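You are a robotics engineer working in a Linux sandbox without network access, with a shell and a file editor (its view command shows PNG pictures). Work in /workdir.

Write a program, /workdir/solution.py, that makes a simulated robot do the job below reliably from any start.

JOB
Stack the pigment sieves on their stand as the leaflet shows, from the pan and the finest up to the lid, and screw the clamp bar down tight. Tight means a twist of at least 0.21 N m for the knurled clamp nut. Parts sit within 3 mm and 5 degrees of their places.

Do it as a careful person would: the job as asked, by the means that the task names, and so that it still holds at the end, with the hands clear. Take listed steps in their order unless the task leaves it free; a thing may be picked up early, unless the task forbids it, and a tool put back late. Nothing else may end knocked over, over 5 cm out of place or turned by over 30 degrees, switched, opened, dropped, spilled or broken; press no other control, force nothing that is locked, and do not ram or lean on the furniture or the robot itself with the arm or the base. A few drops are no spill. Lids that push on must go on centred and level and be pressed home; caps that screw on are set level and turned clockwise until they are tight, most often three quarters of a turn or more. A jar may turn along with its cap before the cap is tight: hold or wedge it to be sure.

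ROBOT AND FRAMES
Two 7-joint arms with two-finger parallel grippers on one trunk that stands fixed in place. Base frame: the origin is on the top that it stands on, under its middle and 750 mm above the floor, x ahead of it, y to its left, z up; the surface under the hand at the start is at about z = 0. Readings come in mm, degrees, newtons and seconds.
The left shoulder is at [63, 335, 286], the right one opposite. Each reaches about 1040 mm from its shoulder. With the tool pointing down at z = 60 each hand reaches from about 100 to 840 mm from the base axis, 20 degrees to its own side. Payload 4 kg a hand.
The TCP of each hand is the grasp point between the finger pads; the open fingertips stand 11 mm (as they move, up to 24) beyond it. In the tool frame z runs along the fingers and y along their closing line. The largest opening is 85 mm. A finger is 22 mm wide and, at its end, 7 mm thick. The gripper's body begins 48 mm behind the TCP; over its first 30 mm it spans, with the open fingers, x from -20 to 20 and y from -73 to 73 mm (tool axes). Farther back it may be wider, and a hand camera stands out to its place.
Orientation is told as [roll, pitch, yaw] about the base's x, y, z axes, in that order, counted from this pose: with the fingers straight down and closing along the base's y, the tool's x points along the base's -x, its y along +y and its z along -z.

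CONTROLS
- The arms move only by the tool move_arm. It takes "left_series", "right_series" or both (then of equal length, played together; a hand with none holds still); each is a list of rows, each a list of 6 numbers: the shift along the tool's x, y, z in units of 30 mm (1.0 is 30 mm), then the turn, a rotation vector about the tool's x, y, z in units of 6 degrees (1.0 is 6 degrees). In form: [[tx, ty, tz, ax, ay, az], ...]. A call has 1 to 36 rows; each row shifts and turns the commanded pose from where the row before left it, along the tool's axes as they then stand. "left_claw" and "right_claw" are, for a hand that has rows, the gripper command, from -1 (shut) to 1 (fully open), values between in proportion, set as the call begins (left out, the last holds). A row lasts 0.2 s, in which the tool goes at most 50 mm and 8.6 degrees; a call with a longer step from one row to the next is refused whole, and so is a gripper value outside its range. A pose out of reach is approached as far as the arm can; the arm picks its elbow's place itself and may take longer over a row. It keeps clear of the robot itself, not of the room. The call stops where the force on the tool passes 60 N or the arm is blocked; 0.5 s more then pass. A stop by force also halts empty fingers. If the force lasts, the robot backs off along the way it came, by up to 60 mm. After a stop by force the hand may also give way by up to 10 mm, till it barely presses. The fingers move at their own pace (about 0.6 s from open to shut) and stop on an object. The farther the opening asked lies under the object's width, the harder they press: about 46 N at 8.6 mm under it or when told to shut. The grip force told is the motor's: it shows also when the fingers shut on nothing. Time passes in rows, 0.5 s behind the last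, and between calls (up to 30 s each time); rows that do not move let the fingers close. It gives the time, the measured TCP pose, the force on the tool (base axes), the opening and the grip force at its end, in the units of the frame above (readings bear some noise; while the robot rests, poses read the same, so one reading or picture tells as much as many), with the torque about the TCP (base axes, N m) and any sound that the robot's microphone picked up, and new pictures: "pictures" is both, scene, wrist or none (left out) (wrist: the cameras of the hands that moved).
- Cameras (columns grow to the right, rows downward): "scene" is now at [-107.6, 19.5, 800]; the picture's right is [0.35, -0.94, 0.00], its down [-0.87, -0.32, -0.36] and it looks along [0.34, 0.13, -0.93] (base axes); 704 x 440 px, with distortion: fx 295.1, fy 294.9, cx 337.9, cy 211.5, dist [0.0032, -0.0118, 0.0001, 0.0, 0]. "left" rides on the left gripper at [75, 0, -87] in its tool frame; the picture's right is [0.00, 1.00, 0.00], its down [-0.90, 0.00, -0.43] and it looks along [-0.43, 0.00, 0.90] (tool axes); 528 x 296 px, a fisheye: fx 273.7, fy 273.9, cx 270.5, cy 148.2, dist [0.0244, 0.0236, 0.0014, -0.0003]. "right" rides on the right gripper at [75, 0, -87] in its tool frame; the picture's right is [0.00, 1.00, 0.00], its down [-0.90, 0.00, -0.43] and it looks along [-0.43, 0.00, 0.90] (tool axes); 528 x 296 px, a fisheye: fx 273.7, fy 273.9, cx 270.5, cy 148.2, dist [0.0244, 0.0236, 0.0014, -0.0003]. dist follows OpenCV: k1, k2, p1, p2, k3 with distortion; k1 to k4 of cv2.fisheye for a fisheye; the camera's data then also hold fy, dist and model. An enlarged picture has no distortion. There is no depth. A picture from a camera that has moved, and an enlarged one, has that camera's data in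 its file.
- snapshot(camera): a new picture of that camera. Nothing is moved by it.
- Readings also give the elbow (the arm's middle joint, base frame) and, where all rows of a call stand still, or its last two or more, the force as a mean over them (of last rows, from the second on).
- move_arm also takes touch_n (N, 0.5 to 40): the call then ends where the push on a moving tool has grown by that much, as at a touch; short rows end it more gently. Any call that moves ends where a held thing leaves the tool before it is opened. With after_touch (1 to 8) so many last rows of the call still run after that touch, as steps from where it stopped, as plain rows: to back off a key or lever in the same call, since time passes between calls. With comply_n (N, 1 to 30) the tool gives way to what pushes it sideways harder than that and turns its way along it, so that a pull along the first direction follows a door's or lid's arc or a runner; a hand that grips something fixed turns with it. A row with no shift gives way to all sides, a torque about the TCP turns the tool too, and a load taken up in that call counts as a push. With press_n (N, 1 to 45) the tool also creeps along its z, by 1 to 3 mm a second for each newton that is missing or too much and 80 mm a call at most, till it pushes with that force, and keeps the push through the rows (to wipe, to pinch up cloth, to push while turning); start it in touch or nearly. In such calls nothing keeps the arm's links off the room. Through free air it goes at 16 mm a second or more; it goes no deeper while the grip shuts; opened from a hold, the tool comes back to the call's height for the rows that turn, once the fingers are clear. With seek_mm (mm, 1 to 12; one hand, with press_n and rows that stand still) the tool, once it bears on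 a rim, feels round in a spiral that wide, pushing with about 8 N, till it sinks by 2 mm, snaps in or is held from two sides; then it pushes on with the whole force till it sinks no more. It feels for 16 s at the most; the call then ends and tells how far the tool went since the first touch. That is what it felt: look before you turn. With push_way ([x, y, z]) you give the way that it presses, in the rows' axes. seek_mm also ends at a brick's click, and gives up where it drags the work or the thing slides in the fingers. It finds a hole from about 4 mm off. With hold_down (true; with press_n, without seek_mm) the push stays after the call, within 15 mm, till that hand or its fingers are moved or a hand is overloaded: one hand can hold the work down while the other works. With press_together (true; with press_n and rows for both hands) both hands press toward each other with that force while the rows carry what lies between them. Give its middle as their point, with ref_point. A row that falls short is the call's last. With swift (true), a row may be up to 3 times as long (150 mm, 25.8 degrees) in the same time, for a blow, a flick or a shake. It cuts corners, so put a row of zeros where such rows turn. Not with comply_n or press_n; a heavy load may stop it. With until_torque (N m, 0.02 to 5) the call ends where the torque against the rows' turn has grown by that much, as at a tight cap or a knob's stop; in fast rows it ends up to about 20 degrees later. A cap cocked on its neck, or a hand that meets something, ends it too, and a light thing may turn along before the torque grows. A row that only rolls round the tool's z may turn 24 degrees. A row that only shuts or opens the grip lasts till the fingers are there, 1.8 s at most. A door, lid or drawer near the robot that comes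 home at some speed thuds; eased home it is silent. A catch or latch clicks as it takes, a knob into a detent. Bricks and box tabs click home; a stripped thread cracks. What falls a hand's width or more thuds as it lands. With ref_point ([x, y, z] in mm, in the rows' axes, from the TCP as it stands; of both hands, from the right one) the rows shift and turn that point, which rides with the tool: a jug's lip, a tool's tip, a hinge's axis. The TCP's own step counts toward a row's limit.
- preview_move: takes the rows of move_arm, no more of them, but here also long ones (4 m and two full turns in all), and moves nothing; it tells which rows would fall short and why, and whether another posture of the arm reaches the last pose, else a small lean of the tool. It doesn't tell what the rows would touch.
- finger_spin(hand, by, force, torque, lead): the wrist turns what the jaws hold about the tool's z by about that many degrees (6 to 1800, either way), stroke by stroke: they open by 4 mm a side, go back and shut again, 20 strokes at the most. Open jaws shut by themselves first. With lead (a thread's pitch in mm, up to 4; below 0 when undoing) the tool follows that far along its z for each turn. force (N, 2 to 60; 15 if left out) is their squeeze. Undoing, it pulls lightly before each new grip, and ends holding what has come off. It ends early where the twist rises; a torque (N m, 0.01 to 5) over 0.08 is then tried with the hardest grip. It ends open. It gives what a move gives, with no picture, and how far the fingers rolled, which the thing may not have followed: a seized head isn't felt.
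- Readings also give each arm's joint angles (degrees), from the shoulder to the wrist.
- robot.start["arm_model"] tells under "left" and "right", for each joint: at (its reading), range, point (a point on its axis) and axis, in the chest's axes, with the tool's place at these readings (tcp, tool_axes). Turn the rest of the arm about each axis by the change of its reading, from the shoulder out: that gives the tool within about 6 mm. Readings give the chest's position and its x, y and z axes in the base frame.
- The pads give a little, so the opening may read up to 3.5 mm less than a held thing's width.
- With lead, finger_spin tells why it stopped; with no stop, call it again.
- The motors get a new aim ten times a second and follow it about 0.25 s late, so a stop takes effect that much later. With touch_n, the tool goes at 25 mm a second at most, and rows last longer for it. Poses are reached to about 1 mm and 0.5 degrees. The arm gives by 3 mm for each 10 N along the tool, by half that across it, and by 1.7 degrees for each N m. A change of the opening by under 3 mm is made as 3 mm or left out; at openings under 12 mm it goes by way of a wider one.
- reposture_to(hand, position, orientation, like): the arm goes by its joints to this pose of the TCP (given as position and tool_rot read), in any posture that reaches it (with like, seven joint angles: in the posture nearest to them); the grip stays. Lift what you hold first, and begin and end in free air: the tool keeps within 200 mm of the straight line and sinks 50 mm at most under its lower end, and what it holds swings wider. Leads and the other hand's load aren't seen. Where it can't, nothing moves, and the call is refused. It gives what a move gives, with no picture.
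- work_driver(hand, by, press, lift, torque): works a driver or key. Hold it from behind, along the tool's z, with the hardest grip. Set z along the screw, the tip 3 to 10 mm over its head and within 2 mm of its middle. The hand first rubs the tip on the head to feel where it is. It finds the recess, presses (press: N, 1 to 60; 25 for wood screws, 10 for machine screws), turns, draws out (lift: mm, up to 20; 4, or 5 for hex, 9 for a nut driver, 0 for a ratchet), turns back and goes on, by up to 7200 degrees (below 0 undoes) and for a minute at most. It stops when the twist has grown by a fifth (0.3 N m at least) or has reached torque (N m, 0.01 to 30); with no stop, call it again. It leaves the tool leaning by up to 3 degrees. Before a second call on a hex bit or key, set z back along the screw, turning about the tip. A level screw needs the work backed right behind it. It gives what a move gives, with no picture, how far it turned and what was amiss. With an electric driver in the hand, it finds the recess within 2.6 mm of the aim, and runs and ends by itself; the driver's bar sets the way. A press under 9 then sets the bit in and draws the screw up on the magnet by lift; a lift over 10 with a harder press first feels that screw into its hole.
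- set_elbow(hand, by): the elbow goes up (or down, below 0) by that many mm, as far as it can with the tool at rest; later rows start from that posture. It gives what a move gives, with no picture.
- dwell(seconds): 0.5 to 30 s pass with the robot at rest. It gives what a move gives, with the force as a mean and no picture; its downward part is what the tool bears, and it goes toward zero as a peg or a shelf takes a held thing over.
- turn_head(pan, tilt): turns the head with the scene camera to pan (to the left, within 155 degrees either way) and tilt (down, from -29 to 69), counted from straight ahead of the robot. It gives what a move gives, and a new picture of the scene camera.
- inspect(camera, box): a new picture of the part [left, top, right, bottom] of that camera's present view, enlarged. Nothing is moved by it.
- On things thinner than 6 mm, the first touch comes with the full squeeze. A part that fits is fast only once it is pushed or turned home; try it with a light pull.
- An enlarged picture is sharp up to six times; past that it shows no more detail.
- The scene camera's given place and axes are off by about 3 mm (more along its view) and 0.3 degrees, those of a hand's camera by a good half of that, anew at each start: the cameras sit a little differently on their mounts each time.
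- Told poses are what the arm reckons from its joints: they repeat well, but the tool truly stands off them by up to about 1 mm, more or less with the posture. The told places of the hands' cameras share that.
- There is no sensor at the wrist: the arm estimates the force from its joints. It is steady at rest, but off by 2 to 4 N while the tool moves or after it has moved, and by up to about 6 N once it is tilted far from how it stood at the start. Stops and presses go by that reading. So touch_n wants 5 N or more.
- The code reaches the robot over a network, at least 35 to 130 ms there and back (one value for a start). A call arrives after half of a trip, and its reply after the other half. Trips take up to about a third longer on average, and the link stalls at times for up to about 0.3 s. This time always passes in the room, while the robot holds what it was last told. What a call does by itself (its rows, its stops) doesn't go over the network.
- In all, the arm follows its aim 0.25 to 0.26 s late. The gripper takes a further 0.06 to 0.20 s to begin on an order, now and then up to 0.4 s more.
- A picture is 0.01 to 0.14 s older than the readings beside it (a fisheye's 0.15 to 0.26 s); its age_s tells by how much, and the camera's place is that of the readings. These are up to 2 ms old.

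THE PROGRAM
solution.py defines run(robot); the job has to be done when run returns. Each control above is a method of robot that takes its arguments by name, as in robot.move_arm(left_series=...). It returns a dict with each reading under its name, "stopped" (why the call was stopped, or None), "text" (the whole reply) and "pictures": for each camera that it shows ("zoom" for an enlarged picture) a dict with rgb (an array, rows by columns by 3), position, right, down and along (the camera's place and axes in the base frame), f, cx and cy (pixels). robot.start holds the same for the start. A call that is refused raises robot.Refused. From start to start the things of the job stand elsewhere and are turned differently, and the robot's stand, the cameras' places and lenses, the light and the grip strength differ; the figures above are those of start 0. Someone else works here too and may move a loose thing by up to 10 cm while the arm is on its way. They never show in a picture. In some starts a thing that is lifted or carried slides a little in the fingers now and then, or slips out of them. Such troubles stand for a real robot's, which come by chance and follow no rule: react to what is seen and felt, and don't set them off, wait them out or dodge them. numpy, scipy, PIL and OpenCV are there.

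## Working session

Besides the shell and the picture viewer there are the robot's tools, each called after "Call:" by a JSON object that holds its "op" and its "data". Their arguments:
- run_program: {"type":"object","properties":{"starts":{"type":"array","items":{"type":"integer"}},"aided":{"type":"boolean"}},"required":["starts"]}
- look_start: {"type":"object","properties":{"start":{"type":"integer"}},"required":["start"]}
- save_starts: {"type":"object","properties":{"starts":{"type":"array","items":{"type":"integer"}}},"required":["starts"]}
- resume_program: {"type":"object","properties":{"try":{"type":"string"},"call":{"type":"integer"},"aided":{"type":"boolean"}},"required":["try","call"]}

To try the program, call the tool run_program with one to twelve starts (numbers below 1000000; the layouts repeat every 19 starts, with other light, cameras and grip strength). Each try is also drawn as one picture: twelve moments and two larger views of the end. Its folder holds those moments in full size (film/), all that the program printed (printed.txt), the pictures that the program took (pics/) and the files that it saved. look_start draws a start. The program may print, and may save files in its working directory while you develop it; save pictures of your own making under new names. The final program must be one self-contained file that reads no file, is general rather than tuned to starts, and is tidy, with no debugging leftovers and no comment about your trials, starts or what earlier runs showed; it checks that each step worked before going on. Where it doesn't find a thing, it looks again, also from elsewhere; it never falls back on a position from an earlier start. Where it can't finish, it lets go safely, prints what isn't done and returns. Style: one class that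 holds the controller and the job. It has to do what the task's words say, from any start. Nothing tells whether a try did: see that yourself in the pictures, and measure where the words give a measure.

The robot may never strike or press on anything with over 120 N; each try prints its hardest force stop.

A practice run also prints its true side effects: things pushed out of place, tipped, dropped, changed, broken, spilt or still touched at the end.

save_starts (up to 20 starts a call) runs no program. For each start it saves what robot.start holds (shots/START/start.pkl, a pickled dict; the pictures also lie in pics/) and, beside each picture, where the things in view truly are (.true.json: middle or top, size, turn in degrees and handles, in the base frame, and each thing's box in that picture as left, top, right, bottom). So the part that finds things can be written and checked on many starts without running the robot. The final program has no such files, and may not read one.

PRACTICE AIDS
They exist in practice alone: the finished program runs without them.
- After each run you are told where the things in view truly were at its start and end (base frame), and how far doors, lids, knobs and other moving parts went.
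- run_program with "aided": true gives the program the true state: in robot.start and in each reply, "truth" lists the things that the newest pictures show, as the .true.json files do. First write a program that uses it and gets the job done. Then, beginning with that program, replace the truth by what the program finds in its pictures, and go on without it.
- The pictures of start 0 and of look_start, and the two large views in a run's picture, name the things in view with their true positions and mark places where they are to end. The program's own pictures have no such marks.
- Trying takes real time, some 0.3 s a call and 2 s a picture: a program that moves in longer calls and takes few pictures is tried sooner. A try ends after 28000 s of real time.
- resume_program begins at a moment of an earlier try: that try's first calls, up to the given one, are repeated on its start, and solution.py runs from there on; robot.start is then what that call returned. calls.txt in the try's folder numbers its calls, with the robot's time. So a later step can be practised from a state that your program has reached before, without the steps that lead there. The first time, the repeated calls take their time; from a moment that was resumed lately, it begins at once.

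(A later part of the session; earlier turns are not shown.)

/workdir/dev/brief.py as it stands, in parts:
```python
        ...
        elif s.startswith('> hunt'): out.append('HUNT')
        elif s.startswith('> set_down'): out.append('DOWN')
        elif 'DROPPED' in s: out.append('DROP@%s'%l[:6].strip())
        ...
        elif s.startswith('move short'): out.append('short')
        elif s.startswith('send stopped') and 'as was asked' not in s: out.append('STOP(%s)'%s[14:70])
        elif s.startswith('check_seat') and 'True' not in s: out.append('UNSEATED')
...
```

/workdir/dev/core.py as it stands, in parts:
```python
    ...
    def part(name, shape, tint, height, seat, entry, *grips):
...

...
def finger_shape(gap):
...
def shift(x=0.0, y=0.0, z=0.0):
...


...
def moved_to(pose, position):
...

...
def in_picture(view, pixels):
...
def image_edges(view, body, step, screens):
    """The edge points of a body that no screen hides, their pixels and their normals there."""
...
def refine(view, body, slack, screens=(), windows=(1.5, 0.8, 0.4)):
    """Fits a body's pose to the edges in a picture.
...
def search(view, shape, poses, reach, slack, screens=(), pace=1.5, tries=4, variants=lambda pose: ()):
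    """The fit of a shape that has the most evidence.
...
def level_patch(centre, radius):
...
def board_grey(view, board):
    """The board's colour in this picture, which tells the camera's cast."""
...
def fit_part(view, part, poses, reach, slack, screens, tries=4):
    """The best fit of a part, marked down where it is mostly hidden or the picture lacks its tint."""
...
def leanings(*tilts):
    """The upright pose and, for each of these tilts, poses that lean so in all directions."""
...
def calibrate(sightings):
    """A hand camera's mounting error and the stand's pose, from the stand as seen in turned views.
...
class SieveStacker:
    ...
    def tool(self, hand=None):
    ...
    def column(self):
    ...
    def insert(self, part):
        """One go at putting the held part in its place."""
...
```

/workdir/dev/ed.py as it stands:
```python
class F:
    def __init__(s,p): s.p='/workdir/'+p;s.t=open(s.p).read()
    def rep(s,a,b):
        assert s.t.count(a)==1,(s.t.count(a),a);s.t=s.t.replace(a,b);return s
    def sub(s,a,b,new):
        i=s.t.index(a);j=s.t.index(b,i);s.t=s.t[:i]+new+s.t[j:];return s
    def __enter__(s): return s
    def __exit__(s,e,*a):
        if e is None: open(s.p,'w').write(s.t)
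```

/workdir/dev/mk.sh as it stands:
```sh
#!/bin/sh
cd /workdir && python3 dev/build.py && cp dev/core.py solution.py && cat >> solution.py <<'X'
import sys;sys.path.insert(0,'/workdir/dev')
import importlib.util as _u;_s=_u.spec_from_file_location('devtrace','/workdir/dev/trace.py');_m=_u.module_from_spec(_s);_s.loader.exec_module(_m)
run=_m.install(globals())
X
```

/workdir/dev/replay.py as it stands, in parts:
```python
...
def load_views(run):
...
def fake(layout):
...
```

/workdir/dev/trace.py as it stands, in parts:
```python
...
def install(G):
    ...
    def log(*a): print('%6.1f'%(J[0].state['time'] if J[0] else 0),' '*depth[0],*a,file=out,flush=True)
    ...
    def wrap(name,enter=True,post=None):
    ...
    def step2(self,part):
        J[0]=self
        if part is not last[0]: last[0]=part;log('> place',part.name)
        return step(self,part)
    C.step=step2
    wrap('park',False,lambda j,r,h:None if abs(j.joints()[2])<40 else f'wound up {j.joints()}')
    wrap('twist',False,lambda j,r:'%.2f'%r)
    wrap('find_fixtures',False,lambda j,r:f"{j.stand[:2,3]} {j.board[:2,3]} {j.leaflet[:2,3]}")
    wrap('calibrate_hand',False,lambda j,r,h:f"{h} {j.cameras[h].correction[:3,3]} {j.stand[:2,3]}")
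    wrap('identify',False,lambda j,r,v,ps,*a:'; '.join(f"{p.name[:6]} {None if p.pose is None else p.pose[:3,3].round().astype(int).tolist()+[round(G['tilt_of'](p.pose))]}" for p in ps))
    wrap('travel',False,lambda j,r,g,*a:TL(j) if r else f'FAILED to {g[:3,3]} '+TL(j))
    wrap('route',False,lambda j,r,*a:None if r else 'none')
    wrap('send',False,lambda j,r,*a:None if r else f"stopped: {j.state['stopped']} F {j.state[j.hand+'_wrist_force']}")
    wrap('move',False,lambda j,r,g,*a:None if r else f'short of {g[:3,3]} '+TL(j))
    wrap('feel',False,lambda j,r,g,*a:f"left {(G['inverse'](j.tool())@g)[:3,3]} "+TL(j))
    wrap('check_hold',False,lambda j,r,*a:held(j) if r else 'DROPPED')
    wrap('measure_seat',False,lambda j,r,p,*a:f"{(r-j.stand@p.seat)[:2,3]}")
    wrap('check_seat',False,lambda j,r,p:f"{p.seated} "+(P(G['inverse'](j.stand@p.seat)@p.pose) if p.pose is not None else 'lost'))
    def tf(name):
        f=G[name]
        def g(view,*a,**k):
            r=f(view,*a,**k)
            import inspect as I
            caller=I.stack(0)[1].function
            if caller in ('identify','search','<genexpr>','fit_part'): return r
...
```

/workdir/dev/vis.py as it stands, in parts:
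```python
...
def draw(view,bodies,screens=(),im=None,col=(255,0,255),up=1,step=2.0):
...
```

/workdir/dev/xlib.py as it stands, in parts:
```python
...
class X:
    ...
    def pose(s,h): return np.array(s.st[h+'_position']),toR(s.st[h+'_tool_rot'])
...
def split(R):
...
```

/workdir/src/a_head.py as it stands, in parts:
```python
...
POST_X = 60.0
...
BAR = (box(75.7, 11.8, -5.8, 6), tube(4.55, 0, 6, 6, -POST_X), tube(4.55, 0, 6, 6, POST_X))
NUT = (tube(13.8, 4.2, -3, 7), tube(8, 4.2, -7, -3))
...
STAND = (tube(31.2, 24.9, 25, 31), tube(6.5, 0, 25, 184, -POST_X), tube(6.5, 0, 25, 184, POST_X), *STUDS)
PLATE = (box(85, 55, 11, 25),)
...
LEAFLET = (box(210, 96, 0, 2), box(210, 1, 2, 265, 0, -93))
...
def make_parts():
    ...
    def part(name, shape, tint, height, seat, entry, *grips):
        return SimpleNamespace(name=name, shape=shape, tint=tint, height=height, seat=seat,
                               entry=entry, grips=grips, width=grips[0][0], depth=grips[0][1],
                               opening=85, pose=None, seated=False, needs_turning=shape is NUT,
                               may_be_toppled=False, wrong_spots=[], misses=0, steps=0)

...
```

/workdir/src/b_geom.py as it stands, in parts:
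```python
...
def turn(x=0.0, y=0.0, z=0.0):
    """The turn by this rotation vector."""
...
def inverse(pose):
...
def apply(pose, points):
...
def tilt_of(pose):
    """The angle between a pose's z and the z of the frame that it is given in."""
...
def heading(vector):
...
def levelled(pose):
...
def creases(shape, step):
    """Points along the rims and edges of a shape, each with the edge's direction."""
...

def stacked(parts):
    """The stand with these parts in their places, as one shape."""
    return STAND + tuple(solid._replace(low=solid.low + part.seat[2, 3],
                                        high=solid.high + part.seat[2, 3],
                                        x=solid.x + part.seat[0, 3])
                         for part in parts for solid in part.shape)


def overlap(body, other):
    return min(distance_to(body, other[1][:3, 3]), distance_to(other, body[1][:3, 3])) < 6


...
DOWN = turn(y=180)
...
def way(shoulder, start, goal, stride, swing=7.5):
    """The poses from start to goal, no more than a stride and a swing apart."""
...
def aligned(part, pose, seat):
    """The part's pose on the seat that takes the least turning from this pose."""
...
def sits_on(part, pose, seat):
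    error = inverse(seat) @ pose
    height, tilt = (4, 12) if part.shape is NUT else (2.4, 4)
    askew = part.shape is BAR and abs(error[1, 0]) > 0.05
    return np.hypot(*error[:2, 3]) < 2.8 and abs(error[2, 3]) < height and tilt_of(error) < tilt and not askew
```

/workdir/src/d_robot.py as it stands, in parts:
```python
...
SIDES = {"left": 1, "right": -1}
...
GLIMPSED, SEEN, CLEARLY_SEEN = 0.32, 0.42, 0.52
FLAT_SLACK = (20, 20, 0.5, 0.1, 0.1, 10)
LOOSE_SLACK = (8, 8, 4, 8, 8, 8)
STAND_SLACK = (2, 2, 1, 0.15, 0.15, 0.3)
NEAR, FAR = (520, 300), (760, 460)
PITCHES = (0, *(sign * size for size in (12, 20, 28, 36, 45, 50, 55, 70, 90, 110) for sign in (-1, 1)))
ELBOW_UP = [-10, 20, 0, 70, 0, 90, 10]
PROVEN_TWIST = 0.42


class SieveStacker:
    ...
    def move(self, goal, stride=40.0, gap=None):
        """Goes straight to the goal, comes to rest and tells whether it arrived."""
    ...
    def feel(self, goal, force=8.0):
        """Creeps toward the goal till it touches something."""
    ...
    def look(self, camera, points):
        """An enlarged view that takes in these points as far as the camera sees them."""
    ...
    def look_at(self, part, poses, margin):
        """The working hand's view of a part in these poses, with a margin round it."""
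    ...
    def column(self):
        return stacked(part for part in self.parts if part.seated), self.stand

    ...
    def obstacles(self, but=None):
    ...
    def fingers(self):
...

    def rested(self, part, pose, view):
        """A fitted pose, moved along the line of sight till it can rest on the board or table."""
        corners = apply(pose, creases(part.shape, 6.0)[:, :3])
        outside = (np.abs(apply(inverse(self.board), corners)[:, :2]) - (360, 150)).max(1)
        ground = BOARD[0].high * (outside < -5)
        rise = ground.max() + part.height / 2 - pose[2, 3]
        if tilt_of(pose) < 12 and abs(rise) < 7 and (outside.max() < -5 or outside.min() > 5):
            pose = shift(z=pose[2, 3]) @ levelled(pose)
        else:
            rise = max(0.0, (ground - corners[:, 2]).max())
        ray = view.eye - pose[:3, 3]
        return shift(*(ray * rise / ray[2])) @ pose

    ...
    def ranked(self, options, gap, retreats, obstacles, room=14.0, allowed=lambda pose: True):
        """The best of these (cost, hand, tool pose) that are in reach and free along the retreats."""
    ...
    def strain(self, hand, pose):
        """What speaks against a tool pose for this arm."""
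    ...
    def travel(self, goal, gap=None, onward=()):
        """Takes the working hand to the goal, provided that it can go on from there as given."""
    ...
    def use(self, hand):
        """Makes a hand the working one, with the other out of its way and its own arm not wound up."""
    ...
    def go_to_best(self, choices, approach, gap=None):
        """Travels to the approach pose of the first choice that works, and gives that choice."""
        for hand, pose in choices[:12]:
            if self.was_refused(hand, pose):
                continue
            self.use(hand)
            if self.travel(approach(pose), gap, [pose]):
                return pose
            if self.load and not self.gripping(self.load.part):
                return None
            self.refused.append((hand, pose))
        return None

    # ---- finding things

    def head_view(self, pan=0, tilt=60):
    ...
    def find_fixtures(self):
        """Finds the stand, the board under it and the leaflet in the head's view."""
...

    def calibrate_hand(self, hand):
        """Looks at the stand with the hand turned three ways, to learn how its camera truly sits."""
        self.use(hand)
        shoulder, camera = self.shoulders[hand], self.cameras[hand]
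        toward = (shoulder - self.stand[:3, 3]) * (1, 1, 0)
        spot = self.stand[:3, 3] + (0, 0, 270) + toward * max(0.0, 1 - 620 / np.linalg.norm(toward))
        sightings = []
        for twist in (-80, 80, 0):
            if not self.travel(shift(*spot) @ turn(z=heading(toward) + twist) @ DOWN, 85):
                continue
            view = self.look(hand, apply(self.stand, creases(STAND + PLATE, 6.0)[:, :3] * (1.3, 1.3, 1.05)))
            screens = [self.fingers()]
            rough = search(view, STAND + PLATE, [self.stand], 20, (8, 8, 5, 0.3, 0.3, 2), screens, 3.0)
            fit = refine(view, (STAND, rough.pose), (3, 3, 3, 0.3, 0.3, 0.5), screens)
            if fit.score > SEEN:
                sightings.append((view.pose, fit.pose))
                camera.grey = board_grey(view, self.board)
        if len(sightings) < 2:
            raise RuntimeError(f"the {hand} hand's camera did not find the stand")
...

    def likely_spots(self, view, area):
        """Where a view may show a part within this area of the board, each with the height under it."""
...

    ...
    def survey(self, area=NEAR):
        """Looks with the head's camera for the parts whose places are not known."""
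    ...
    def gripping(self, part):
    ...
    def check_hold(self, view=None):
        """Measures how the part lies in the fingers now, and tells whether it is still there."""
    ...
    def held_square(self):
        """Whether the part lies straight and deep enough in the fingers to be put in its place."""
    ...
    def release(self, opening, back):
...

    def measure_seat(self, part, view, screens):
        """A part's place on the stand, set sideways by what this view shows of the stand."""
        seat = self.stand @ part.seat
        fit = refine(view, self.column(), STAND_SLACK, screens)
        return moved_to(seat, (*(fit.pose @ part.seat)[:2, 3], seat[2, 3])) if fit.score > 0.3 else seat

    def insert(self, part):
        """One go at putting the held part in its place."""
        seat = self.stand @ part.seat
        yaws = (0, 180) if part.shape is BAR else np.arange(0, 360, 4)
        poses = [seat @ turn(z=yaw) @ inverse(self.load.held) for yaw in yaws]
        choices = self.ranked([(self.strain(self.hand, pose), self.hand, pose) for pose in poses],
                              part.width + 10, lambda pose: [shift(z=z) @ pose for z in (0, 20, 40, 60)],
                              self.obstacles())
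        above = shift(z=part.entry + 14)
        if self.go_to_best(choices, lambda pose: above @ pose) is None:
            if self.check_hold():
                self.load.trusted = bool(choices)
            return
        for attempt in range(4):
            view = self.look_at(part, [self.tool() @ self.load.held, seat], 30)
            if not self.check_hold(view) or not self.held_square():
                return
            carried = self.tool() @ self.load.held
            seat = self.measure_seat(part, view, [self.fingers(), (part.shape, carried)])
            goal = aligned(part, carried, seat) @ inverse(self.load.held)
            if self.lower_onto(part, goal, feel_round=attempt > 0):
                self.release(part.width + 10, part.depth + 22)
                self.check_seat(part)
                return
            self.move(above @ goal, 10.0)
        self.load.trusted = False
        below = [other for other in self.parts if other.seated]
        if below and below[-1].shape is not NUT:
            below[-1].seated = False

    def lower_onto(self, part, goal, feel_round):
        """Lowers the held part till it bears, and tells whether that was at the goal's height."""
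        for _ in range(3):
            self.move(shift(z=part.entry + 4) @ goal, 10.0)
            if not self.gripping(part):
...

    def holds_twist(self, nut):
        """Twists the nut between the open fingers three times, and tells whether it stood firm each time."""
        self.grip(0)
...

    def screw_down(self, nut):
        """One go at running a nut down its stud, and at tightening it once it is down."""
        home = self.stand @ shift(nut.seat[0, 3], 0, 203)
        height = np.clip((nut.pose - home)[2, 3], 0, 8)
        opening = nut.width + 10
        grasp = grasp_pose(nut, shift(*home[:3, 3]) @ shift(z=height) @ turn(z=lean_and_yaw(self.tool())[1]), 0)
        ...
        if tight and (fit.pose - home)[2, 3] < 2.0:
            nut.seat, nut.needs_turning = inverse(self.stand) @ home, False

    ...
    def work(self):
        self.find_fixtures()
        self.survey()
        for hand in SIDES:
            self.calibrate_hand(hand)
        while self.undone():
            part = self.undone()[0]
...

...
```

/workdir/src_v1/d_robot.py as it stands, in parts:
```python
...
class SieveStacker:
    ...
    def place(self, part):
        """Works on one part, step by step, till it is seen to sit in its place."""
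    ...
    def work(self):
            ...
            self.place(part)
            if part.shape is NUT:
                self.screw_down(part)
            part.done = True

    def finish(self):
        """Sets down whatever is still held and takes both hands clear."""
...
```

Call:
{"op": "resume_program", "data": {"try": "022_start55", "call": 316}}

```text
start 55: the program ran to its end; ended at 728 s after 78 calls; force stops 0; side effects: sifter nut1 is still touched; picture: runs/023_start55/film.png
truly, at the start (base frame, mm): steel pan middle [465.0, 110.0, 27.0], turned -107.0 degrees; blue test sieve middle [693.0, -259.0, 14.0], turned 93.0 degrees; green test sieve middle [562.0, 89.0, 25.0], turned -177.0 degrees; yellow test sieve middle [397.0, -236.0, 25.0], turned -9.0 degrees; orange test sieve middle [490.0, 294.0, 25.0], turned 103.0 degrees; red test sieve middle [472.0, -417.0, 23.0], turned -124.0 degrees; sieve lid middle [620.0, -231.0, 22.0], turned 84.0 degrees; clamp bar middle [620.0, -50.0, 17.0], turned 90.0 degrees; knurled clamp nut middle [423.0, 320.0, 10.0], turned -71.0 degrees; knurled clamp nut middle [627.0, 76.0, 18.0], turned 99.0 degrees; pigment sieves leaflet middle [203.0, 11.0, 133.0], turned 95.0 degrees; sieve stand middle [520.0, -50.0, 110.0], turned 90.0 degrees; pigment sieves work board middle [505.0, -50.0, 5.0], turned 90.0 degrees
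truly, at the end (base frame, mm): steel pan middle [520.0, -49.0, 41.0], turned -106.0 degrees; blue test sieve middle [519.0, -49.0, 65.0], turned 133.0 degrees; green test sieve middle [520.0, -49.0, 86.0], turned -162.0 degrees; yellow test sieve middle [520.0, -50.0, 108.0], turned 18.0 degrees; orange test sieve middle [520.0, -50.0, 130.0], turned 9.0 degrees; red test sieve middle [521.0, -50.0, 152.0], turned 0.0 degrees; sieve lid middle [521.0, -50.0, 171.0], turned 100.0 degrees; clamp bar middle [521.0, -50.0, 190.0], turned 89.0 degrees; knurled clamp nut middle [522.0, 7.0, 217.0], turned 162.0 degrees; knurled clamp nut middle [519.0, -109.0, 203.0], turned 69.0 degrees; sieve stand middle [520.0, -49.0, 110.0], turned 89.0 degrees; pigment sieves work board middle [505.0, -50.0, 5.0], turned 90.0 degrees; pigment sieves leaflet middle [203.0, 11.0, 133.0], turned 95.0 degrees
truly, parts that move: wet room sliding door slides from 0 (shut) to 1060 (open) mm: 1060 at the start, 1060 to 1060 on the way, 1060 at the end
left [521.2   8.2 242.1]
F 8
(0, 0) from [-0.1  0.   0.1] to [ -1.3   0.7 -10.9] in [-4.1, 2.1, 1.6] 27.1 None
(0.7, 0.0) from [ 0.8  1.  -0.3] to [ -0.8   0.6 -10.6] in [-4.2, 1.3, 1.0] 27.1 None
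(0.0, 0.7) from [-0.2  0.4 -0.4] to [ -0.9   0.7 -10.7] in [-0.9, 1.2, 0.8] 27.1 None
(-0.7, 0.0) from [-1.5  0.   0.4] to [-1.3  0.3 -9.7] in [0.6, 1.9, 0.7] 27.1 None
(0.0, -0.7) from [-0.2 -0.9 -0.2] to [-0.3  0.4 -5.9] in [-3.1, 3.7, 6.4] 27.1 None
(1.4, 0.0) from [ 1.5 -0.5  0. ] to [ 1.   0.4 -4.5] STOP [-1.0, 0.8, 0.9] 27.1 None
(0.0, 1.4) from [0.6 0.5 0. ] to [-0.5  0.4 -9.6] in [-0.6, 0.9, -0.1] 27.1 None
(-1.4, 0.0) from [-1.7 -0.4  0.3] to [-1.   0.4 -9.5] in [-0.5, 2.3, 0.8] 27.1 None
(0.0, -1.4) from [ 0.2 -1.2 -0.5] to [-0.3 -0.4 -5.4] STOP [-0.5, 1.1, 0.2] 27.1 None
(2.1, 0.0) from [2.4 0.2 0.1] to [ 1.9  0.2 -4. ] STOP [-0.6, 0.8, 2.1] 27.1 None
(0.0, 2.1) from [0.1 2.5 0.1] to [ -0.9   1.2 -10.8] in [-1.3, -1.7, 0.7] 27.1 None
(-2.1, 0.0) from [-2.3 -0.8  0. ] to [-1.5  0.6 -9.7] in [1.7, 2.6, 1.0] 27.1 None
(0.0, -2.1) from [ 0.4 -1.6  0.1] to [ 0.2 -1.7 -4.2] STOP [-0.3, -0.1, 1.6] 27.1 None
F 16
(0, 0) from [ 0.5 -0.5 -0.1] to [-0.8 -0.1 -5.6] in [-0.7, 2.2, 7.9] 27.1 None
(0.7, 0.0) from [1.1 0.2 0. ] to [ 0.2  0.6 -5.1] in [-2.2, 2.3, 7.9] 27.1 None
(0.0, 0.7) from [ 0.4  0.7 -0.1] to [ -0.8   1.1 -10.5] in [-3.1, 2.0, 0.9] 27.1 None
(-0.7, 0.0) from [-0.9 -0.3  0.1] to [ -1.    1.1 -10.3] in [-0.8, 4.1, 0.7] 27.1 None
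(0.0, -0.7) from [ 0.1 -0.4 -0.5] to [-0.7  0.4 -5.7] in [-0.6, 3.5, 7.0] 27.1 None
(1.4, 0.0) from [ 1.6 -0.1  0.2] to [ 1.6 -0.1 -4.1] in [-1.3, 2.0, 10.8] 27.1 None
(0.0, 1.4) from [ 0.4  1.6 -0.2] to [ -0.7   1.4 -10.3] in [-0.2, 1.5, -0.6] 27.1 None
(-1.4, 0.0) from [-1.5 -0.4  0. ] to [ -0.6   1.2 -10.4] in [-0.8, 4.1, 1.8] 27.1 None
(0.0, -1.4) from [-0.2 -0.6 -0.4] to [-0.2 -1.6 -3.8] in [-2.5, 2.7, 8.8] 27.1 None
(2.1, 0.0) from [ 2.1  0.3 -2.3] to [ 2.2  0.2 -4. ] in [-2.0, 2.3, 11.0] 27.1 None
(0.0, 2.1) from [-0.1  2.2 -3.6] to [ -0.8   1.5 -10.5] in [-0.8, -1.3, 4.3] 27.1 None
(-2.1, 0.0) from [-1.7 -0.1  0.2] to [-1.4  0.8 -5.6] in [0.9, 3.5, 5.1] 27.1 None
(0.0, -2.1) from [ 0.6 -2.  -0.2] to [ 0.8 -2.2 -3.8] in [-2.2, 1.7, 8.0] 27.1 None
```

```bash
cd /workdir/dev && export OMP_NUM_THREADS=1 OPENBLAS_NUM_THREADS=1 && cat > /tmp/t.py <<'E'
import sys;sys.path.insert(0,'/workdir/dev')
from replay import *
import re
rows=[]
for f in sorted(glob.glob('/workdir/runs/0[12]*/trace.txt')):
    if int(f.split('runs/')[1][:3])<16: continue
    L=open(f).read().split('\n');V=None
    for i,l in enumerate(L):
        m=re.search('> insert (first|second) clamp nut',l)
        if not m: continue
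        blk=[]
        for x in L[i+1:i+40]:
            if x[7:].strip().startswith('>'): break
            blk.append(x[7:].strip())
        ns=[int(re.match(r'fit#(\d+)',b).group(1)) for b in blk if re.match(r'fit#\d+ check_hold',b)]
        cs=[b for b in blk if re.match(r'fit#\d+ check_seat',b)];fe=[b for b in blk if b.startswith('feel')]
        if not ns or not cs or not any(b.startswith('check_seat True') for b in blk): continue
        V=V or load_views(f[:-10]);v=[w for w in V if w.n==ns[0]][0]
        num=lambda s:np.array(re.search(r'\[(.*?)\]',s).group(1).split(),float)
        nut=num(cs[0]);k=8+(m.group(1)=='second');j=fake(0);part=j.parts[k]
        for p in j.parts: p.seated=p.name in v.seated
        j.stand=v.stand
        if k==9: j.parts[8].seat=shift(-60,0,203)
        seat=(v.stand@part.seat)[:3,3]
        scr=[(finger_shape(v.gap),v.tool),(NUT,v.tool@v.held)]
        fw=(seat-v.eye)[:2];fw/=np.linalg.norm(fw);Rm=np.array([fw,(-fw[1],fw[0])])
        est=[seat[:2]]
        est.append((refine(v,j.column(),STAND_SLACK,scr).pose@part.seat)[:2,3])
        est.append((refine(v,j.column(),(2,2,.2,.05,.05,.1),scr).pose@part.seat)[:2,3])
        est.append((refine(v,(STAND,j.stand),(2,2,.2,.05,.05,.1),scr+[(BAR,j.stand@j.parts[7].seat)]).pose@part.seat)[:2,3])
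        rows.append(np.ravel([Rm@(e-nut[:2]) for e in est]))
        print(f[14:-10],k,v.cam[0],rows[-1].round(1),[re.findall(r'-?[\d.]+',b)[2] for b in fe])
R=np.array(rows);print('cal, now, zfixed, standonly: mean',R.mean(0),'sd',R.std(0));a=(R[:,:2]+R[:,2:4])/2;print(a.mean(0),a.std(0))
E
python3 /tmp/t.py
```

```text
016_start39 8 r [-0.1 -0.1  0.2  0.8  0.1  0.7  0.4  0.1] ['5.9']
016_start39 9 r [-0.1  0.1  0.   0.7  0.3  0.4  0.2 -0. ] ['4.9']
016_start41 8 r [-0.8 -0.  -0.6  0.7 -0.7  0.7 -1.1 -0.3] ['5.1']
016_start41 9 r [-1.2  0.8 -0.4  1.  -0.5  0.9 -0.5  0.2] ['5.2']
016_start42 8 r [-0.5  0.9 -0.6  0.7 -0.4  0.6  0.3  0.2] ['5.8']
016_start42 9 r [-0.2  1.  -1.3  0.9  0.   1.1  0.8  0.5] ['5.4']
016_start44 8 l [ 0.4  0.8 -1.  -0.5 -0.1 -0.4  0.1 -0. ] ['9.9', '10.1']
016_start44 9 l [ 0.3  0.3 -0.7 -0.3 -1.  -0.4  0.9 -0.5] ['5.']
016_start45 8 r [-0.4  0.1  0.4  0.3  0.4  0.3 -0.6  0.3] ['5.4']
016_start45 9 l [-0.7  0.1 -0.3  0.3 -0.3  0.1  0.9  0. ] ['4.6']
016_start46 8 r [-0.2 -0.   1.4  1.2  1.6  1.   1.  -0. ] ['5.4']
016_start46 9 r [-0.3  0.2  0.2 -0.2  0.4 -0.2  0.3 -0.3] ['4.4']
016_start47 8 l [ 0.   0.8 -0.9  0.3 -0.5  0.2 -0.8  0. ] ['4.9']
018_start53 8 l [ 0.6  0.5  0.2 -0.2  0.5 -0.2 -0.  -0.2] ['6.5']
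018_start53 9 l [-0.   0.1  0.5 -0.7  0.4 -0.5  0.3 -0.4] ['6.1']
019_start47 8 l [ 0.3  0.9 -0.4 -0.   0.1 -0.   0.  -0.1] ['6.4']
019_start55 8 l [ 0.3 -1.1  0.3 -0.7 -0.8  0.3  0.2  0.6] ['6.5']
020_start19 8 r [ 0.  -0.4 -0.2  1.1 -0.2  1.   1.1  0.2] ['6.2']
020_start40 8 l [-0.2  0.3 -0.8 -1.1 -0.2 -0.5  0.1  0.1] ['6.5']
020_start40 9 l [ 0.1  0.2 -0.4 -1.2 -0.4 -1.   0.5 -0.9] ['6.7']
020_start47 8 l [ 0.   0.7 -1.4 -0.7 -0.8 -0.4 -0.4  0.1] ['11.7', '10.1']
020_start56 8 r [-0.2  0.1 -0.1  0.6  0.1  0.6  0.1 -0.7] ['7.2']
020_start56 9 r [-0.4 -0.5 -0.4  0.6  0.1  0.5  0.   0.2] ['6.9']
022_start120 8 l [ 0.1  0.   0.7 -0.9 -0.  -0.   1.   0.1] ['6.4']
022_start120 9 l [ 0.5  0.  -0.7  0.4 -0.5  0.4  0.   0.3] ['6.7']
022_start122 8 r [-0.7 -0.1  0.5 -0.2  0.4 -0.2 -0.9 -0.2] ['6.2']
022_start122 9 r [-0.6  0.2  0.3  0.3  0.3  0.3  0.3  0.1] ['5.3']
022_start132 8 r [-0.1 -0.2 -0.9 -0.2 -0.8 -0.2  0.6 -0.2] ['6.7']
022_start132 9 r [-0.6 -0.  -1.5 -0.  -0.4  0.1  0.  -0.5] ['7.1']
022_start135 8 l [-0.7 -0.5 -1.2 -0.3 -0.4 -0.1 -1.3  0.2] ['6.2']
022_start135 9 l [-0.8 -0.9 -0.9 -0.5 -1.2 -0.4 -0.  -0.4] ['6.4']
022_start136 8 r [-0.3  0.5  0.2  0.3  0.2  0.4 -0.3  0.5] ['7.1']
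022_start136 9 r [-0.9  0.4 -1.1  0.6  0.2 -0.1  0.3 -0.1] ['6.3']
022_start19 8 r [ 0.  -0.1  0.   0.5  0.   0.4  0.1  0.1] ['6.4']
022_start19 9 r [-0.6  0.3 -1.5  1.1 -0.7  0.9 -0.1  0.2] ['12.8', '13.1']
022_start47 8 l [ 0.   1.3  0.2  0.   0.1  0.1 -0.3  0.2] ['6.1']
022_start47 9 l [ 0.7  0.5 -0.5 -0.4 -0.4 -0.4  0.3 -0.5] ['6.7']
022_start55 8 l [ 0.3 -0.9 -1.2 -0.9 -0.8 -0.5  0.1 -0.2] ['6.3']
cal, now, zfixed, standonly: mean [-0.19  0.17 -0.37  0.09 -0.15  0.14  0.09 -0.04] sd [0.44 0.53 0.68 0.64 0.52 0.5  0.57 0.32]
[-0.28  0.13] [0.42 0.45]
```

```bash
cd /workdir/dev && export OMP_NUM_THREADS=1 OPENBLAS_NUM_THREADS=1 && python3 - <<'E'
from ed import F
with F('src/a_head.py') as f:
    f.rep("may_be_toppled=False, wrong_spots=[], misses=0, steps=0)","may_be_toppled=False, wrong_spots=[], misses=0, steps=0, stand_checked=False)")
with F('src/b_geom.py') as f:
    f.sub('def stacked(','def overlap(','''def stacked(parts):
    """Those of the parts that are in their places, as one shape in the stand's frame."""
    return tuple(solid._replace(low=solid.low + part.seat[2, 3], high=solid.high + part.seat[2, 3],
                                x=solid.x + part.seat[0, 3])
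                 for part in parts if part.seated for solid in part.shape)


''')
    f.rep('''    height, tilt = (4, 12) if part.shape is NUT else (2.4, 4)
''','''    aside, height, tilt = {NUT: (7, 3, 12), BAR: (2.8, 2.4, 6)}.get(part.shape, (2.8, 2.4, 4))
''')
    f.rep('''    return np.hypot(*error[:2, 3]) < 2.8 and abs(error[2, 3]) < height and tilt_of(error) < tilt and not askew''',
'''    return (np.hypot(*error[:2, 3]) < aside and abs(error[2, 3]) < height and tilt_of(error) < tilt
            and not askew)''')
with F('src/d_robot.py') as f:
    f.rep('STAND_SLACK = (2, 2, 1, 0.15, 0.15, 0.3)\n','STACK_SLACK = (2, 2, 1, 0.15, 0.15, 0.3)\nSTUD_SLACK = (2, 2, 0.2, 0.05, 0.05, 0.1)\n')
    f.rep('PROVEN_TWIST = 0.42\n','NUDGES = [(0, 0), *(turn(z=angle)[:2, 0] * 1.4 for angle in (0, 180, 120, 300, 240, 60))]\nPROVEN_TWIST = 0.42\n')
    f.rep('return stacked(part for part in self.parts if part.seated), self.stand','return STAND + stacked(self.parts), self.stand')
    f.rep('''    def rested(''','''    def hand_bodies(self):
        return [self.fingers()] + ([(self.load.part.shape, self.tool() @ self.load.held)] if self.load else [])

    def rested(''')
    f.sub('    def calibrate_hand(','    def likely_spots(','''    def gauge_stand(self, hand):
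        """Looks at the stand with a hand turned three ways, to learn its place and how the camera sits."""
        self.use(hand)
        shoulder, camera = self.shoulders[hand], self.cameras[hand]
        toward = (shoulder - self.stand[:3, 3]) * (1, 1, 0)
        spot = (self.stand[:3, 3] + (0, 0, 295 if self.load else 270)
                + toward * max(0.0, 1 - 620 / np.linalg.norm(toward)))
        sightings = []
        for twist in (-80, 80, 0):
            if not self.travel(shift(*spot) @ turn(z=heading(toward) + twist) @ DOWN, None if self.load else 85):
                continue
            view = self.look(hand, apply(self.stand, creases(STAND + PLATE, 6.0)[:, :3] * (1.3, 1.3, 1.05)))
            rough = search(view, self.column()[0] + PLATE, [self.stand], 20, (8, 8, 5, 0.3, 0.3, 2),
                           self.hand_bodies(), 3.0)
            fit = refine(view, (STAND, rough.pose), (3, 3, 3, 0.3, 0.3, 0.5),
                         [*self.hand_bodies(), (stacked(self.parts), rough.pose)])
            if fit.score > SEEN:
                sightings.append((view.pose, fit.pose))
                camera.grey = board_grey(view, self.board) if camera.grey is None else camera.grey
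        if len(sightings) >= 2:
            correction, self.stand = calibrate(sightings)
            camera.correction = camera.correction @ correction
        return len(sightings) >= 2

    def take_bearings(self):
        """Finds the fixtures and the parts with the head, and sets their places right with the hands."""
        self.find_fixtures()
        self.survey()
        rough = self.stand
        for hand in SIDES:
            if not self.gauge_stand(hand):
                raise RuntimeError(f"the {hand} hand's camera did not find the stand")
        mend = self.stand @ inverse(rough)
        self.board, self.leaflet = mend @ self.board, mend @ self.leaflet
        for part in self.parts:
            part.pose = None if part.pose is None else mend @ part.pose

    def find_stand_again(self, part):
        """Finds the stand afresh, since it may have moved while this part was on its way."""
        hand, part.stand_checked, self.refused = self.hand, True, []
        self.head_view()
        view = self.look("scene", level_patch(self.stand[:3, 3] + (0, 0, 130), 240))
        fit = search(view, self.column()[0] + PLATE, [self.stand @ turn(z=angle) for angle in range(-60, 61, 5)],
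                     125, FLAT_SLACK, [(LEAFLET, self.leaflet)], 3.5)
        if fit.score > SEEN and np.abs(levelled(fit.pose) @ shift(POST_X) - self.stand @ shift(POST_X)).max() > 8:
            self.stand = levelled(fit.pose)
        self.gauge_stand(hand)

''')
    f.sub('    def measure_seat(','    def holds_twist(','''    def measure_seat(self, part, view, screens):
        """A part's place as this view shows the stack or the studs, or None if they are not there."""
        seat = self.stand @ part.seat
        if part.shape in (BAR, NUT):
            trust = 0.6
            fit = refine(view, (STAND, self.stand), STUD_SLACK, [*screens, (stacked(self.parts), self.stand)])
        else:
            trust = 1.0
            fit = refine(view, self.column(), STACK_SLACK, screens)
        offset = (fit.pose @ part.seat - seat)[:2, 3]
        if fit.score > 0.3 and np.hypot(*offset) < 3.5:
            return shift(*(trust * offset)) @ seat
        return seat if part.stand_checked else None

    def insert(self, part):
        """One go at putting the held part in its place; after each miss it is lifted and nudged."""
        seat = self.stand @ part.seat
        yaws = (0, 180) if part.shape is BAR else np.arange(0, 360, 4)
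        poses = [seat @ turn(z=yaw) @ inverse(self.load.held) for yaw in yaws]
        choices = self.ranked([(self.strain(self.hand, pose), self.hand, pose) for pose in poses],
                              part.width + 10, lambda pose: [shift(z=z) @ pose for z in (0, 20, 40, 60)],
                              self.obstacles())
        above = shift(z=part.entry + 14)
        if self.go_to_best(choices, lambda pose: above @ pose) is None:
            bumped = self.state["stopped"]
            if self.check_hold():
                self.load.trusted = bool(choices)
            if bumped and not part.stand_checked and self.load:
                self.find_stand_again(part)
            return
        for nudge in NUDGES:
            view = self.look_at(part, [self.tool() @ self.load.held, self.stand @ part.seat], 30)
            if not self.check_hold(view) or not self.held_square():
                return
            seat = self.measure_seat(part, view, self.hand_bodies())
            if seat is None:
                self.find_stand_again(part)
                return
            goal = shift(*nudge) @ aligned(part, self.tool() @ self.load.held, seat) @ inverse(self.load.held)
            if self.lower_onto(part, goal):
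                self.release(part.width + 10, part.depth + 22)
                self.check_seat(part)
                return
            self.move(above @ goal, 10.0)
        self.find_stand_again(part)
        self.load.trusted = False
        below = [other for other in self.parts if other.seated]
        if below and below[-1].shape is not NUT:
            below[-1].seated = False

    def lower_onto(self, part, goal):
        """Lowers the held part till it bears, and tells whether that was at the goal's height."""
        for _ in range(3):
            self.move(shift(z=part.entry + 3) @ goal, 10.0)
            if not self.gripping(part):
                return False
            if np.linalg.norm((self.tool() - goal)[:2, 3]) < 0.35:
                break
        self.feel(shift(z=-8) @ goal, 12.0)
        return self.gripping(part) and -4.5 < (self.tool() - goal)[2, 3] < 2.5

    def check_seat(self, part):
        """Looks whether a part that was let go on the stand sits in its place."""
        seat = self.stand @ part.seat
        view = self.look_at(part, [seat], 30)
        poses = [shift(z=z) @ seat @ lean for z in (0, 5) for lean in leanings(*[8] * (part.shape is not BAR))]
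        fit = fit_part(view, part, poses, 5, (3, 3, 3, 5, 5, 2), [self.fingers(), self.column()], 5)
        seen = self.measure_seat(part, view, [self.fingers(), (part.shape, fit.pose)])
        if fit.score < GLIMPSED:
            part.may_be_toppled = True
            return
        part.pose = fit.pose
        part.seated = sits_on(part, fit.pose, seat if seen is None else seen)

''')
    f.rep('''        self.find_fixtures()
        self.survey()
        for hand in SIDES:
            self.calibrate_hand(hand)
        while''','''        self.take_bearings()
        while''')
    f.rep('''            if self.load and not self.gripping(self.load.part):
                return None
            self.refused.append((hand, pose))
''','''            if self.load and not self.gripping(self.load.part):
                return None
            self.refused.append((hand, pose))
            if self.state["stopped"]:
                return None
''')
with F('dev/trace.py') as f:
    f.rep('''wrap('calibrate_hand',False,''','''wrap('find_stand_again');wrap('gauge_stand',False,''')
    f.rep('''lambda j,r,p,*a:f"{(r-j.stand@p.seat)[:2,3]}")''','''lambda j,r,p,*a:'None' if r is None else f"{(r-j.stand@p.seat)[:2,3]}")''')
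with F('dev/brief.py') as f:
    f.rep("elif s.startswith('> set_down')","elif s.startswith('> find_stand_again'): out.append('STAND')\n        elif s.startswith('> set_down')")
    f.rep("and 'as was asked' not in s: out.append('STOP(%s)'%s[14:70])","and 'as was asked' not in s: out.append('t' if 'torque grew' in s else '' if 'left the tool' in s else 'STOP(%s)'%s[44:90])")
E
cat > /tmp/t.py <<'E'
import sys;sys.path.insert(0,'/workdir/dev')
from replay import *
import re,collections
S=collections.defaultdict(list)
for f in sorted(glob.glob('/workdir/runs/0[12]*/trace.txt')):
    if int(f.split('runs/')[1][:3]) not in (16,18,19,20,22): continue
    L=open(f).read().split('\n');V=None;cur=None;done=set()
    for i,l in enumerate(L):
        m=re.search('> insert (.*)',l)
        if m: cur=m.group(1);first=True
        m=re.search(r'fit#(\d+) measure_seat ([\d.]+)',l)
        if not m or not first or cur in done: continue
        first=False;done.add(cur);j=fake(0);part=[p for p in j.parts if p.name==cur]
        if not part: continue
        part=part[0]
        if part.shape not in (BAR,NUT): S[cur[:4]].append((float(m.group(2)),np.hypot(*np.array(re.search(r'\[(.*?)\]',L[i+1]).group(1).split(),float))));continue
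        V=V or load_views(f[:-10]);v=[w for w in V if w.n==int(m.group(1))][0]
        for p in j.parts: p.seated=p.name in v.seated
        j.parts[8].seat=shift(-60,0,203) if j.parts[8].seated else j.parts[8].seat
        fit=refine(v,(STAND,v.stand),STUD_SLACK,[(finger_shape(v.gap),v.tool),(part.shape,v.tool@v.held),(stacked(j.parts),v.stand)])
        S[cur[:4]].append((fit.score,np.hypot(*((fit.pose-v.stand)@part.seat)[:2,3])))
for k,a in S.items(): a=np.array(a);print(k,len(a),'score',np.sort(a[:,0])[:5],np.median(a[:,0]).round(2),'offset',np.sort(a[:,1])[-4:])
E
python3 /tmp/t.py
```

```text
pan 37 score [0.6  0.61 0.61 0.61 0.62] 0.67 offset [1.28 1.43 1.78 1.94]
blue 34 score [0.55 0.55 0.56 0.58 0.59] 0.64 offset [1.17 1.36 1.7  1.7 ]
gree 28 score [0.56 0.57 0.58 0.59 0.6 ] 0.63 offset [1.55 1.66 1.7  1.73]
yell 28 score [0.58 0.59 0.59 0.6  0.6 ] 0.66 offset [1.3  1.49 1.61 1.91]
oran 27 score [0.48 0.57 0.61 0.61 0.62] 0.67 offset [1.34 1.55 1.57 1.63]
red  26 score [0.61 0.63 0.63 0.65 0.65] 0.69 offset [1.28 1.41 1.57 1.88]
lid 26 score [0.62 0.62 0.63 0.63 0.63] 0.66 offset [1.3  1.3  1.61 1.88]
clam 23 score [0. 0. 0. 0. 0.] 0.0 offset [0. 0. 0. 0.]
firs 23 score [0.   0.   0.35 0.39 0.44] 0.6 offset [1.25 1.27 1.65 1.7 ]
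seco 17 score [0.43 0.5  0.52 0.61 0.65] 0.7 offset [1.16 1.17 1.27 1.46]
```

```bash
cd /workdir/dev && export OMP_NUM_THREADS=1 OPENBLAS_NUM_THREADS=1 && cat > /tmp/t2.py <<'E'
import sys;sys.path.insert(0,'/workdir/dev')
from replay import *
import re
k=0
for run in ('022_start120','022_start122','022_start132','022_start135','022_start19','022_start47'):
    L=open('/workdir/runs/'+run+'/trace.txt').read();V=load_views('/workdir/runs/'+run)
    name='clamp bar' if k<3 else 'first clamp nut'
    n=int(re.search(r'fit#(\d+) measure_seat',L[L.index('> insert '+name):]).group(1));v=[w for w in V if w.n==n][0]
    j=fake(0)
    for p in j.parts: p.seated=p.name in v.seated
    sh=BAR if k<3 else NUT
    scr=[(finger_shape(v.gap),v.tool),(sh,v.tool@v.held),(stacked(j.parts),v.stand)]
    fit=refine(v,(STAND,v.stand),STUD_SLACK,scr);px=image_edges(v,(STAND,v.stand),2.,scr)[1];print(fit.score,in_picture(v,px).sum())
    cv2.imwrite(f'/tmp/c{k}.png',draw(v,[(STAND,fit.pose)],scr));k+=1
E
python3 /tmp/t2.py; cd ..; python3 dev/sheet.py 3 460 /tmp/c[0-5].png
```

```text
0.0 0
0.0 0
0.0 0
0.7870615543295765 87
0.5109554571726024 27
0.7409846126119379 107
```

View /workdir/v/a.png

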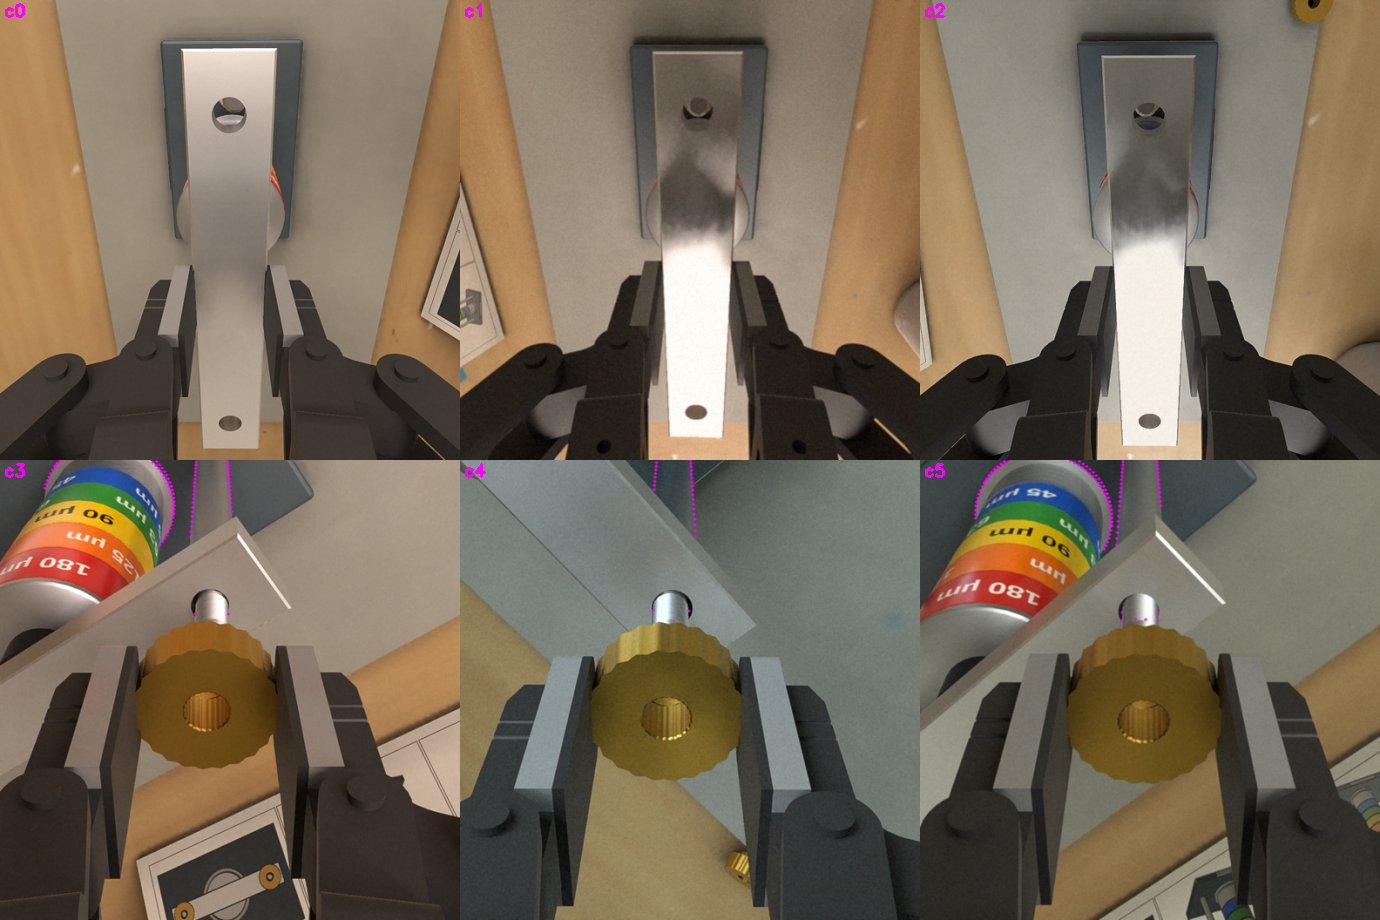

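```bash
cd /workdir/dev && export OMP_NUM_THREADS=1 OPENBLAS_NUM_THREADS=1 && cat > /tmp/t.py <<'E'
import sys;sys.path.insert(0,'/workdir/dev')
from replay import *
import re,collections
rows=collections.defaultdict(list)
for f in sorted(glob.glob('/workdir/runs/0[12]*/trace.txt')):
    if int(f.split('runs/')[1][:3]) not in (16,18,19,20,22): continue
    L=open(f).read().split('\n');V=None
    for i,l in enumerate(L):
        m=re.search('> insert (first|second|clamp) (clamp nut|bar)',l)
        if not m or ('start127' in f and float(l[:6])>520): continue
        blk=[]
        for x in L[i+1:i+40]:
            if x[7:].strip().startswith('>'): break
            blk.append(x[7:].strip())
        ns=[int(re.match(r'fit#(\d+)',b).group(1)) for b in blk if re.match(r'fit#\d+ check_hold',b)]
        cs=[b for b in blk if re.match(r'fit#\d+ check_seat',b)];fe=[b for b in blk if b.startswith('feel')]
        if not ns or not cs or not any(b.startswith('check_seat True') for b in blk): continue
        V=V or load_views(f[:-10]);v=[w for w in V if w.n==ns[0]][0]
        num=lambda s:np.array(re.search(r'\[(.*?)\]',s).group(1).split(),float)
        nut=num(cs[0]);k={'clamp':7,'first':8,'second':9}[m.group(1)];j=fake(0);part=j.parts[k]
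        for p in j.parts: p.seated=p.name in v.seated
        j.stand=v.stand
        if k==9: j.parts[8].seat=shift(-60,0,203)
        seat=(v.stand@part.seat)[:3,3]
        scr=[(finger_shape(v.gap),v.tool),(part.shape,v.tool@v.held)];st=[(stacked(j.parts),j.stand)]
        fw=(seat-v.eye)[:2];fw/=np.linalg.norm(fw);Rm=np.array([fw,(-fw[1],fw[0])])
        est=[seat[:2],(refine(v,j.column(),STACK_SLACK,scr).pose@part.seat)[:2,3]]
        fit=refine(v,(STAND+PLATE,j.stand),STUD_SLACK,scr+st);est.append((fit.pose@part.seat)[:2,3])
        rows[k>7].append([*np.ravel([Rm@(e-nut[:2]) for e in est]),fit.score,np.hypot(*(est[2]-est[0])),len(fe)])
for k,R in rows.items():
    R=np.array(R);print('nut' if k else 'bar',len(R),'cal, column, plate: mean',R[:,:6].mean(0),'sd',R[:,:6].std(0),'scores',np.sort(R[:,6])[:5],'off',np.sort(R[:,7])[-4:],'retries',(R[:,8]>1).sum())
    for w in (.3,.5,.7): a=(1-w)*R[:,:2]+w*R[:,4:6];print(' ',w,a.mean(0),a.std(0),np.hypot(*a.T).max().round(2))
E
python3 /tmp/t.py
```

```text
bar 21 cal, column, plate: mean [ 0.68  0.24  0.13 -0.14  0.71  0.19] sd [0.66 0.66 0.38 0.37 0.61 0.59] scores [0.62 0.68 0.69 0.72 0.73] off [1.43 1.77 2.28 2.33] retries 1
  0.3 [0.69 0.22] [0.56 0.52] 1.92
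  0.5 [0.69 0.21] [0.52 0.48] 1.76
  0.7 [0.7 0.2] [0.53 0.49] 1.73
nut 38 cal, column, plate: mean [-0.19  0.17 -0.37  0.09 -0.16 -0.05] sd [0.44 0.53 0.68 0.64 0.61 0.3 ] scores [0.47 0.49 0.51 0.52 0.53] off [1.61 1.68 1.69 1.73] retries 3
  0.3 [-0.18  0.11] [0.38 0.39] 1.17
  0.5 [-0.17  0.06] [0.4  0.32] 1.06
  0.7 [-0.17  0.02] [0.46 0.28] 1.16
```

```bash
cd /workdir/dev && export OMP_NUM_THREADS=1 OPENBLAS_NUM_THREADS=1 && python3 - <<'E'
from ed import F
with F('src/d_robot.py') as f:
    f.rep('''        if part.shape in (BAR, NUT):
            trust = 0.6
            fit = refine(view, (STAND, self.stand), STUD_SLACK, [*screens, (stacked(self.parts), self.stand)])
''','''        if part.shape is NUT:
            trust = 0.5
            fit = refine(view, (STAND + PLATE, self.stand), STUD_SLACK,
                         [*screens, (stacked(self.parts), self.stand)])
''')
    f.rep('''as this view shows the stack or the studs, or None if they are not there."""''','''as this view shows the stack or the posts, or None if they are not there."""''')
    f.rep('''        home = self.stand @ shift(nut.seat[0, 3], 0, 203)
        height = np.clip((nut.pose - home)[2, 3], 0, 8)
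''','''        stud = self.stand @ shift(nut.seat[0, 3], 0, 203)
        strayed = np.hypot(*(nut.pose - stud)[:2, 3]) > 2
        home = moved_to(stud, (*nut.pose[:2, 3], stud[2, 3])) if strayed else stud
        height = np.clip((nut.pose - home)[2, 3], 0, 8)
''')
    f.rep("nut.seat, nut.needs_turning = inverse(self.stand) @ home, False","nut.seat, nut.needs_turning = inverse(self.stand) @ stud, False")
E
cat > wrong.py <<'E'
# dev hook: puts the believed stand off by a few mm now and then (as if it had moved); nuts are not run down
import random
rng=random.Random(int(abs(robot.start['left_position'][0])*10+abs(robot.start['right_position'][1])*1000))
exec(open('/workdir/dev/drop.py').read())
_ins=j.insert;marks={j.parts[k].name for k in cfg.get('marks',[])}
def ins(part):
    if part.name in marks:
        marks.discard(part.name);a=rng.uniform(0,360);r=rng.choice([5,9]) if part.shape[0].a>20 and part.shape is not BAR else rng.choice([3,6,15])
        j.stand=shift(*(turn(z=a)[:2,0]*r))@j.stand@turn(z=rng.uniform(-3,3));log('DEV off%d'%r)
    _ins(part)
j.insert=ins
E
echo '{"hook":"wrong.py","p":0.5,"marks":[1,7,8,9]}' > cfg.json; sh mk.sh
```

```text
(no output)
```

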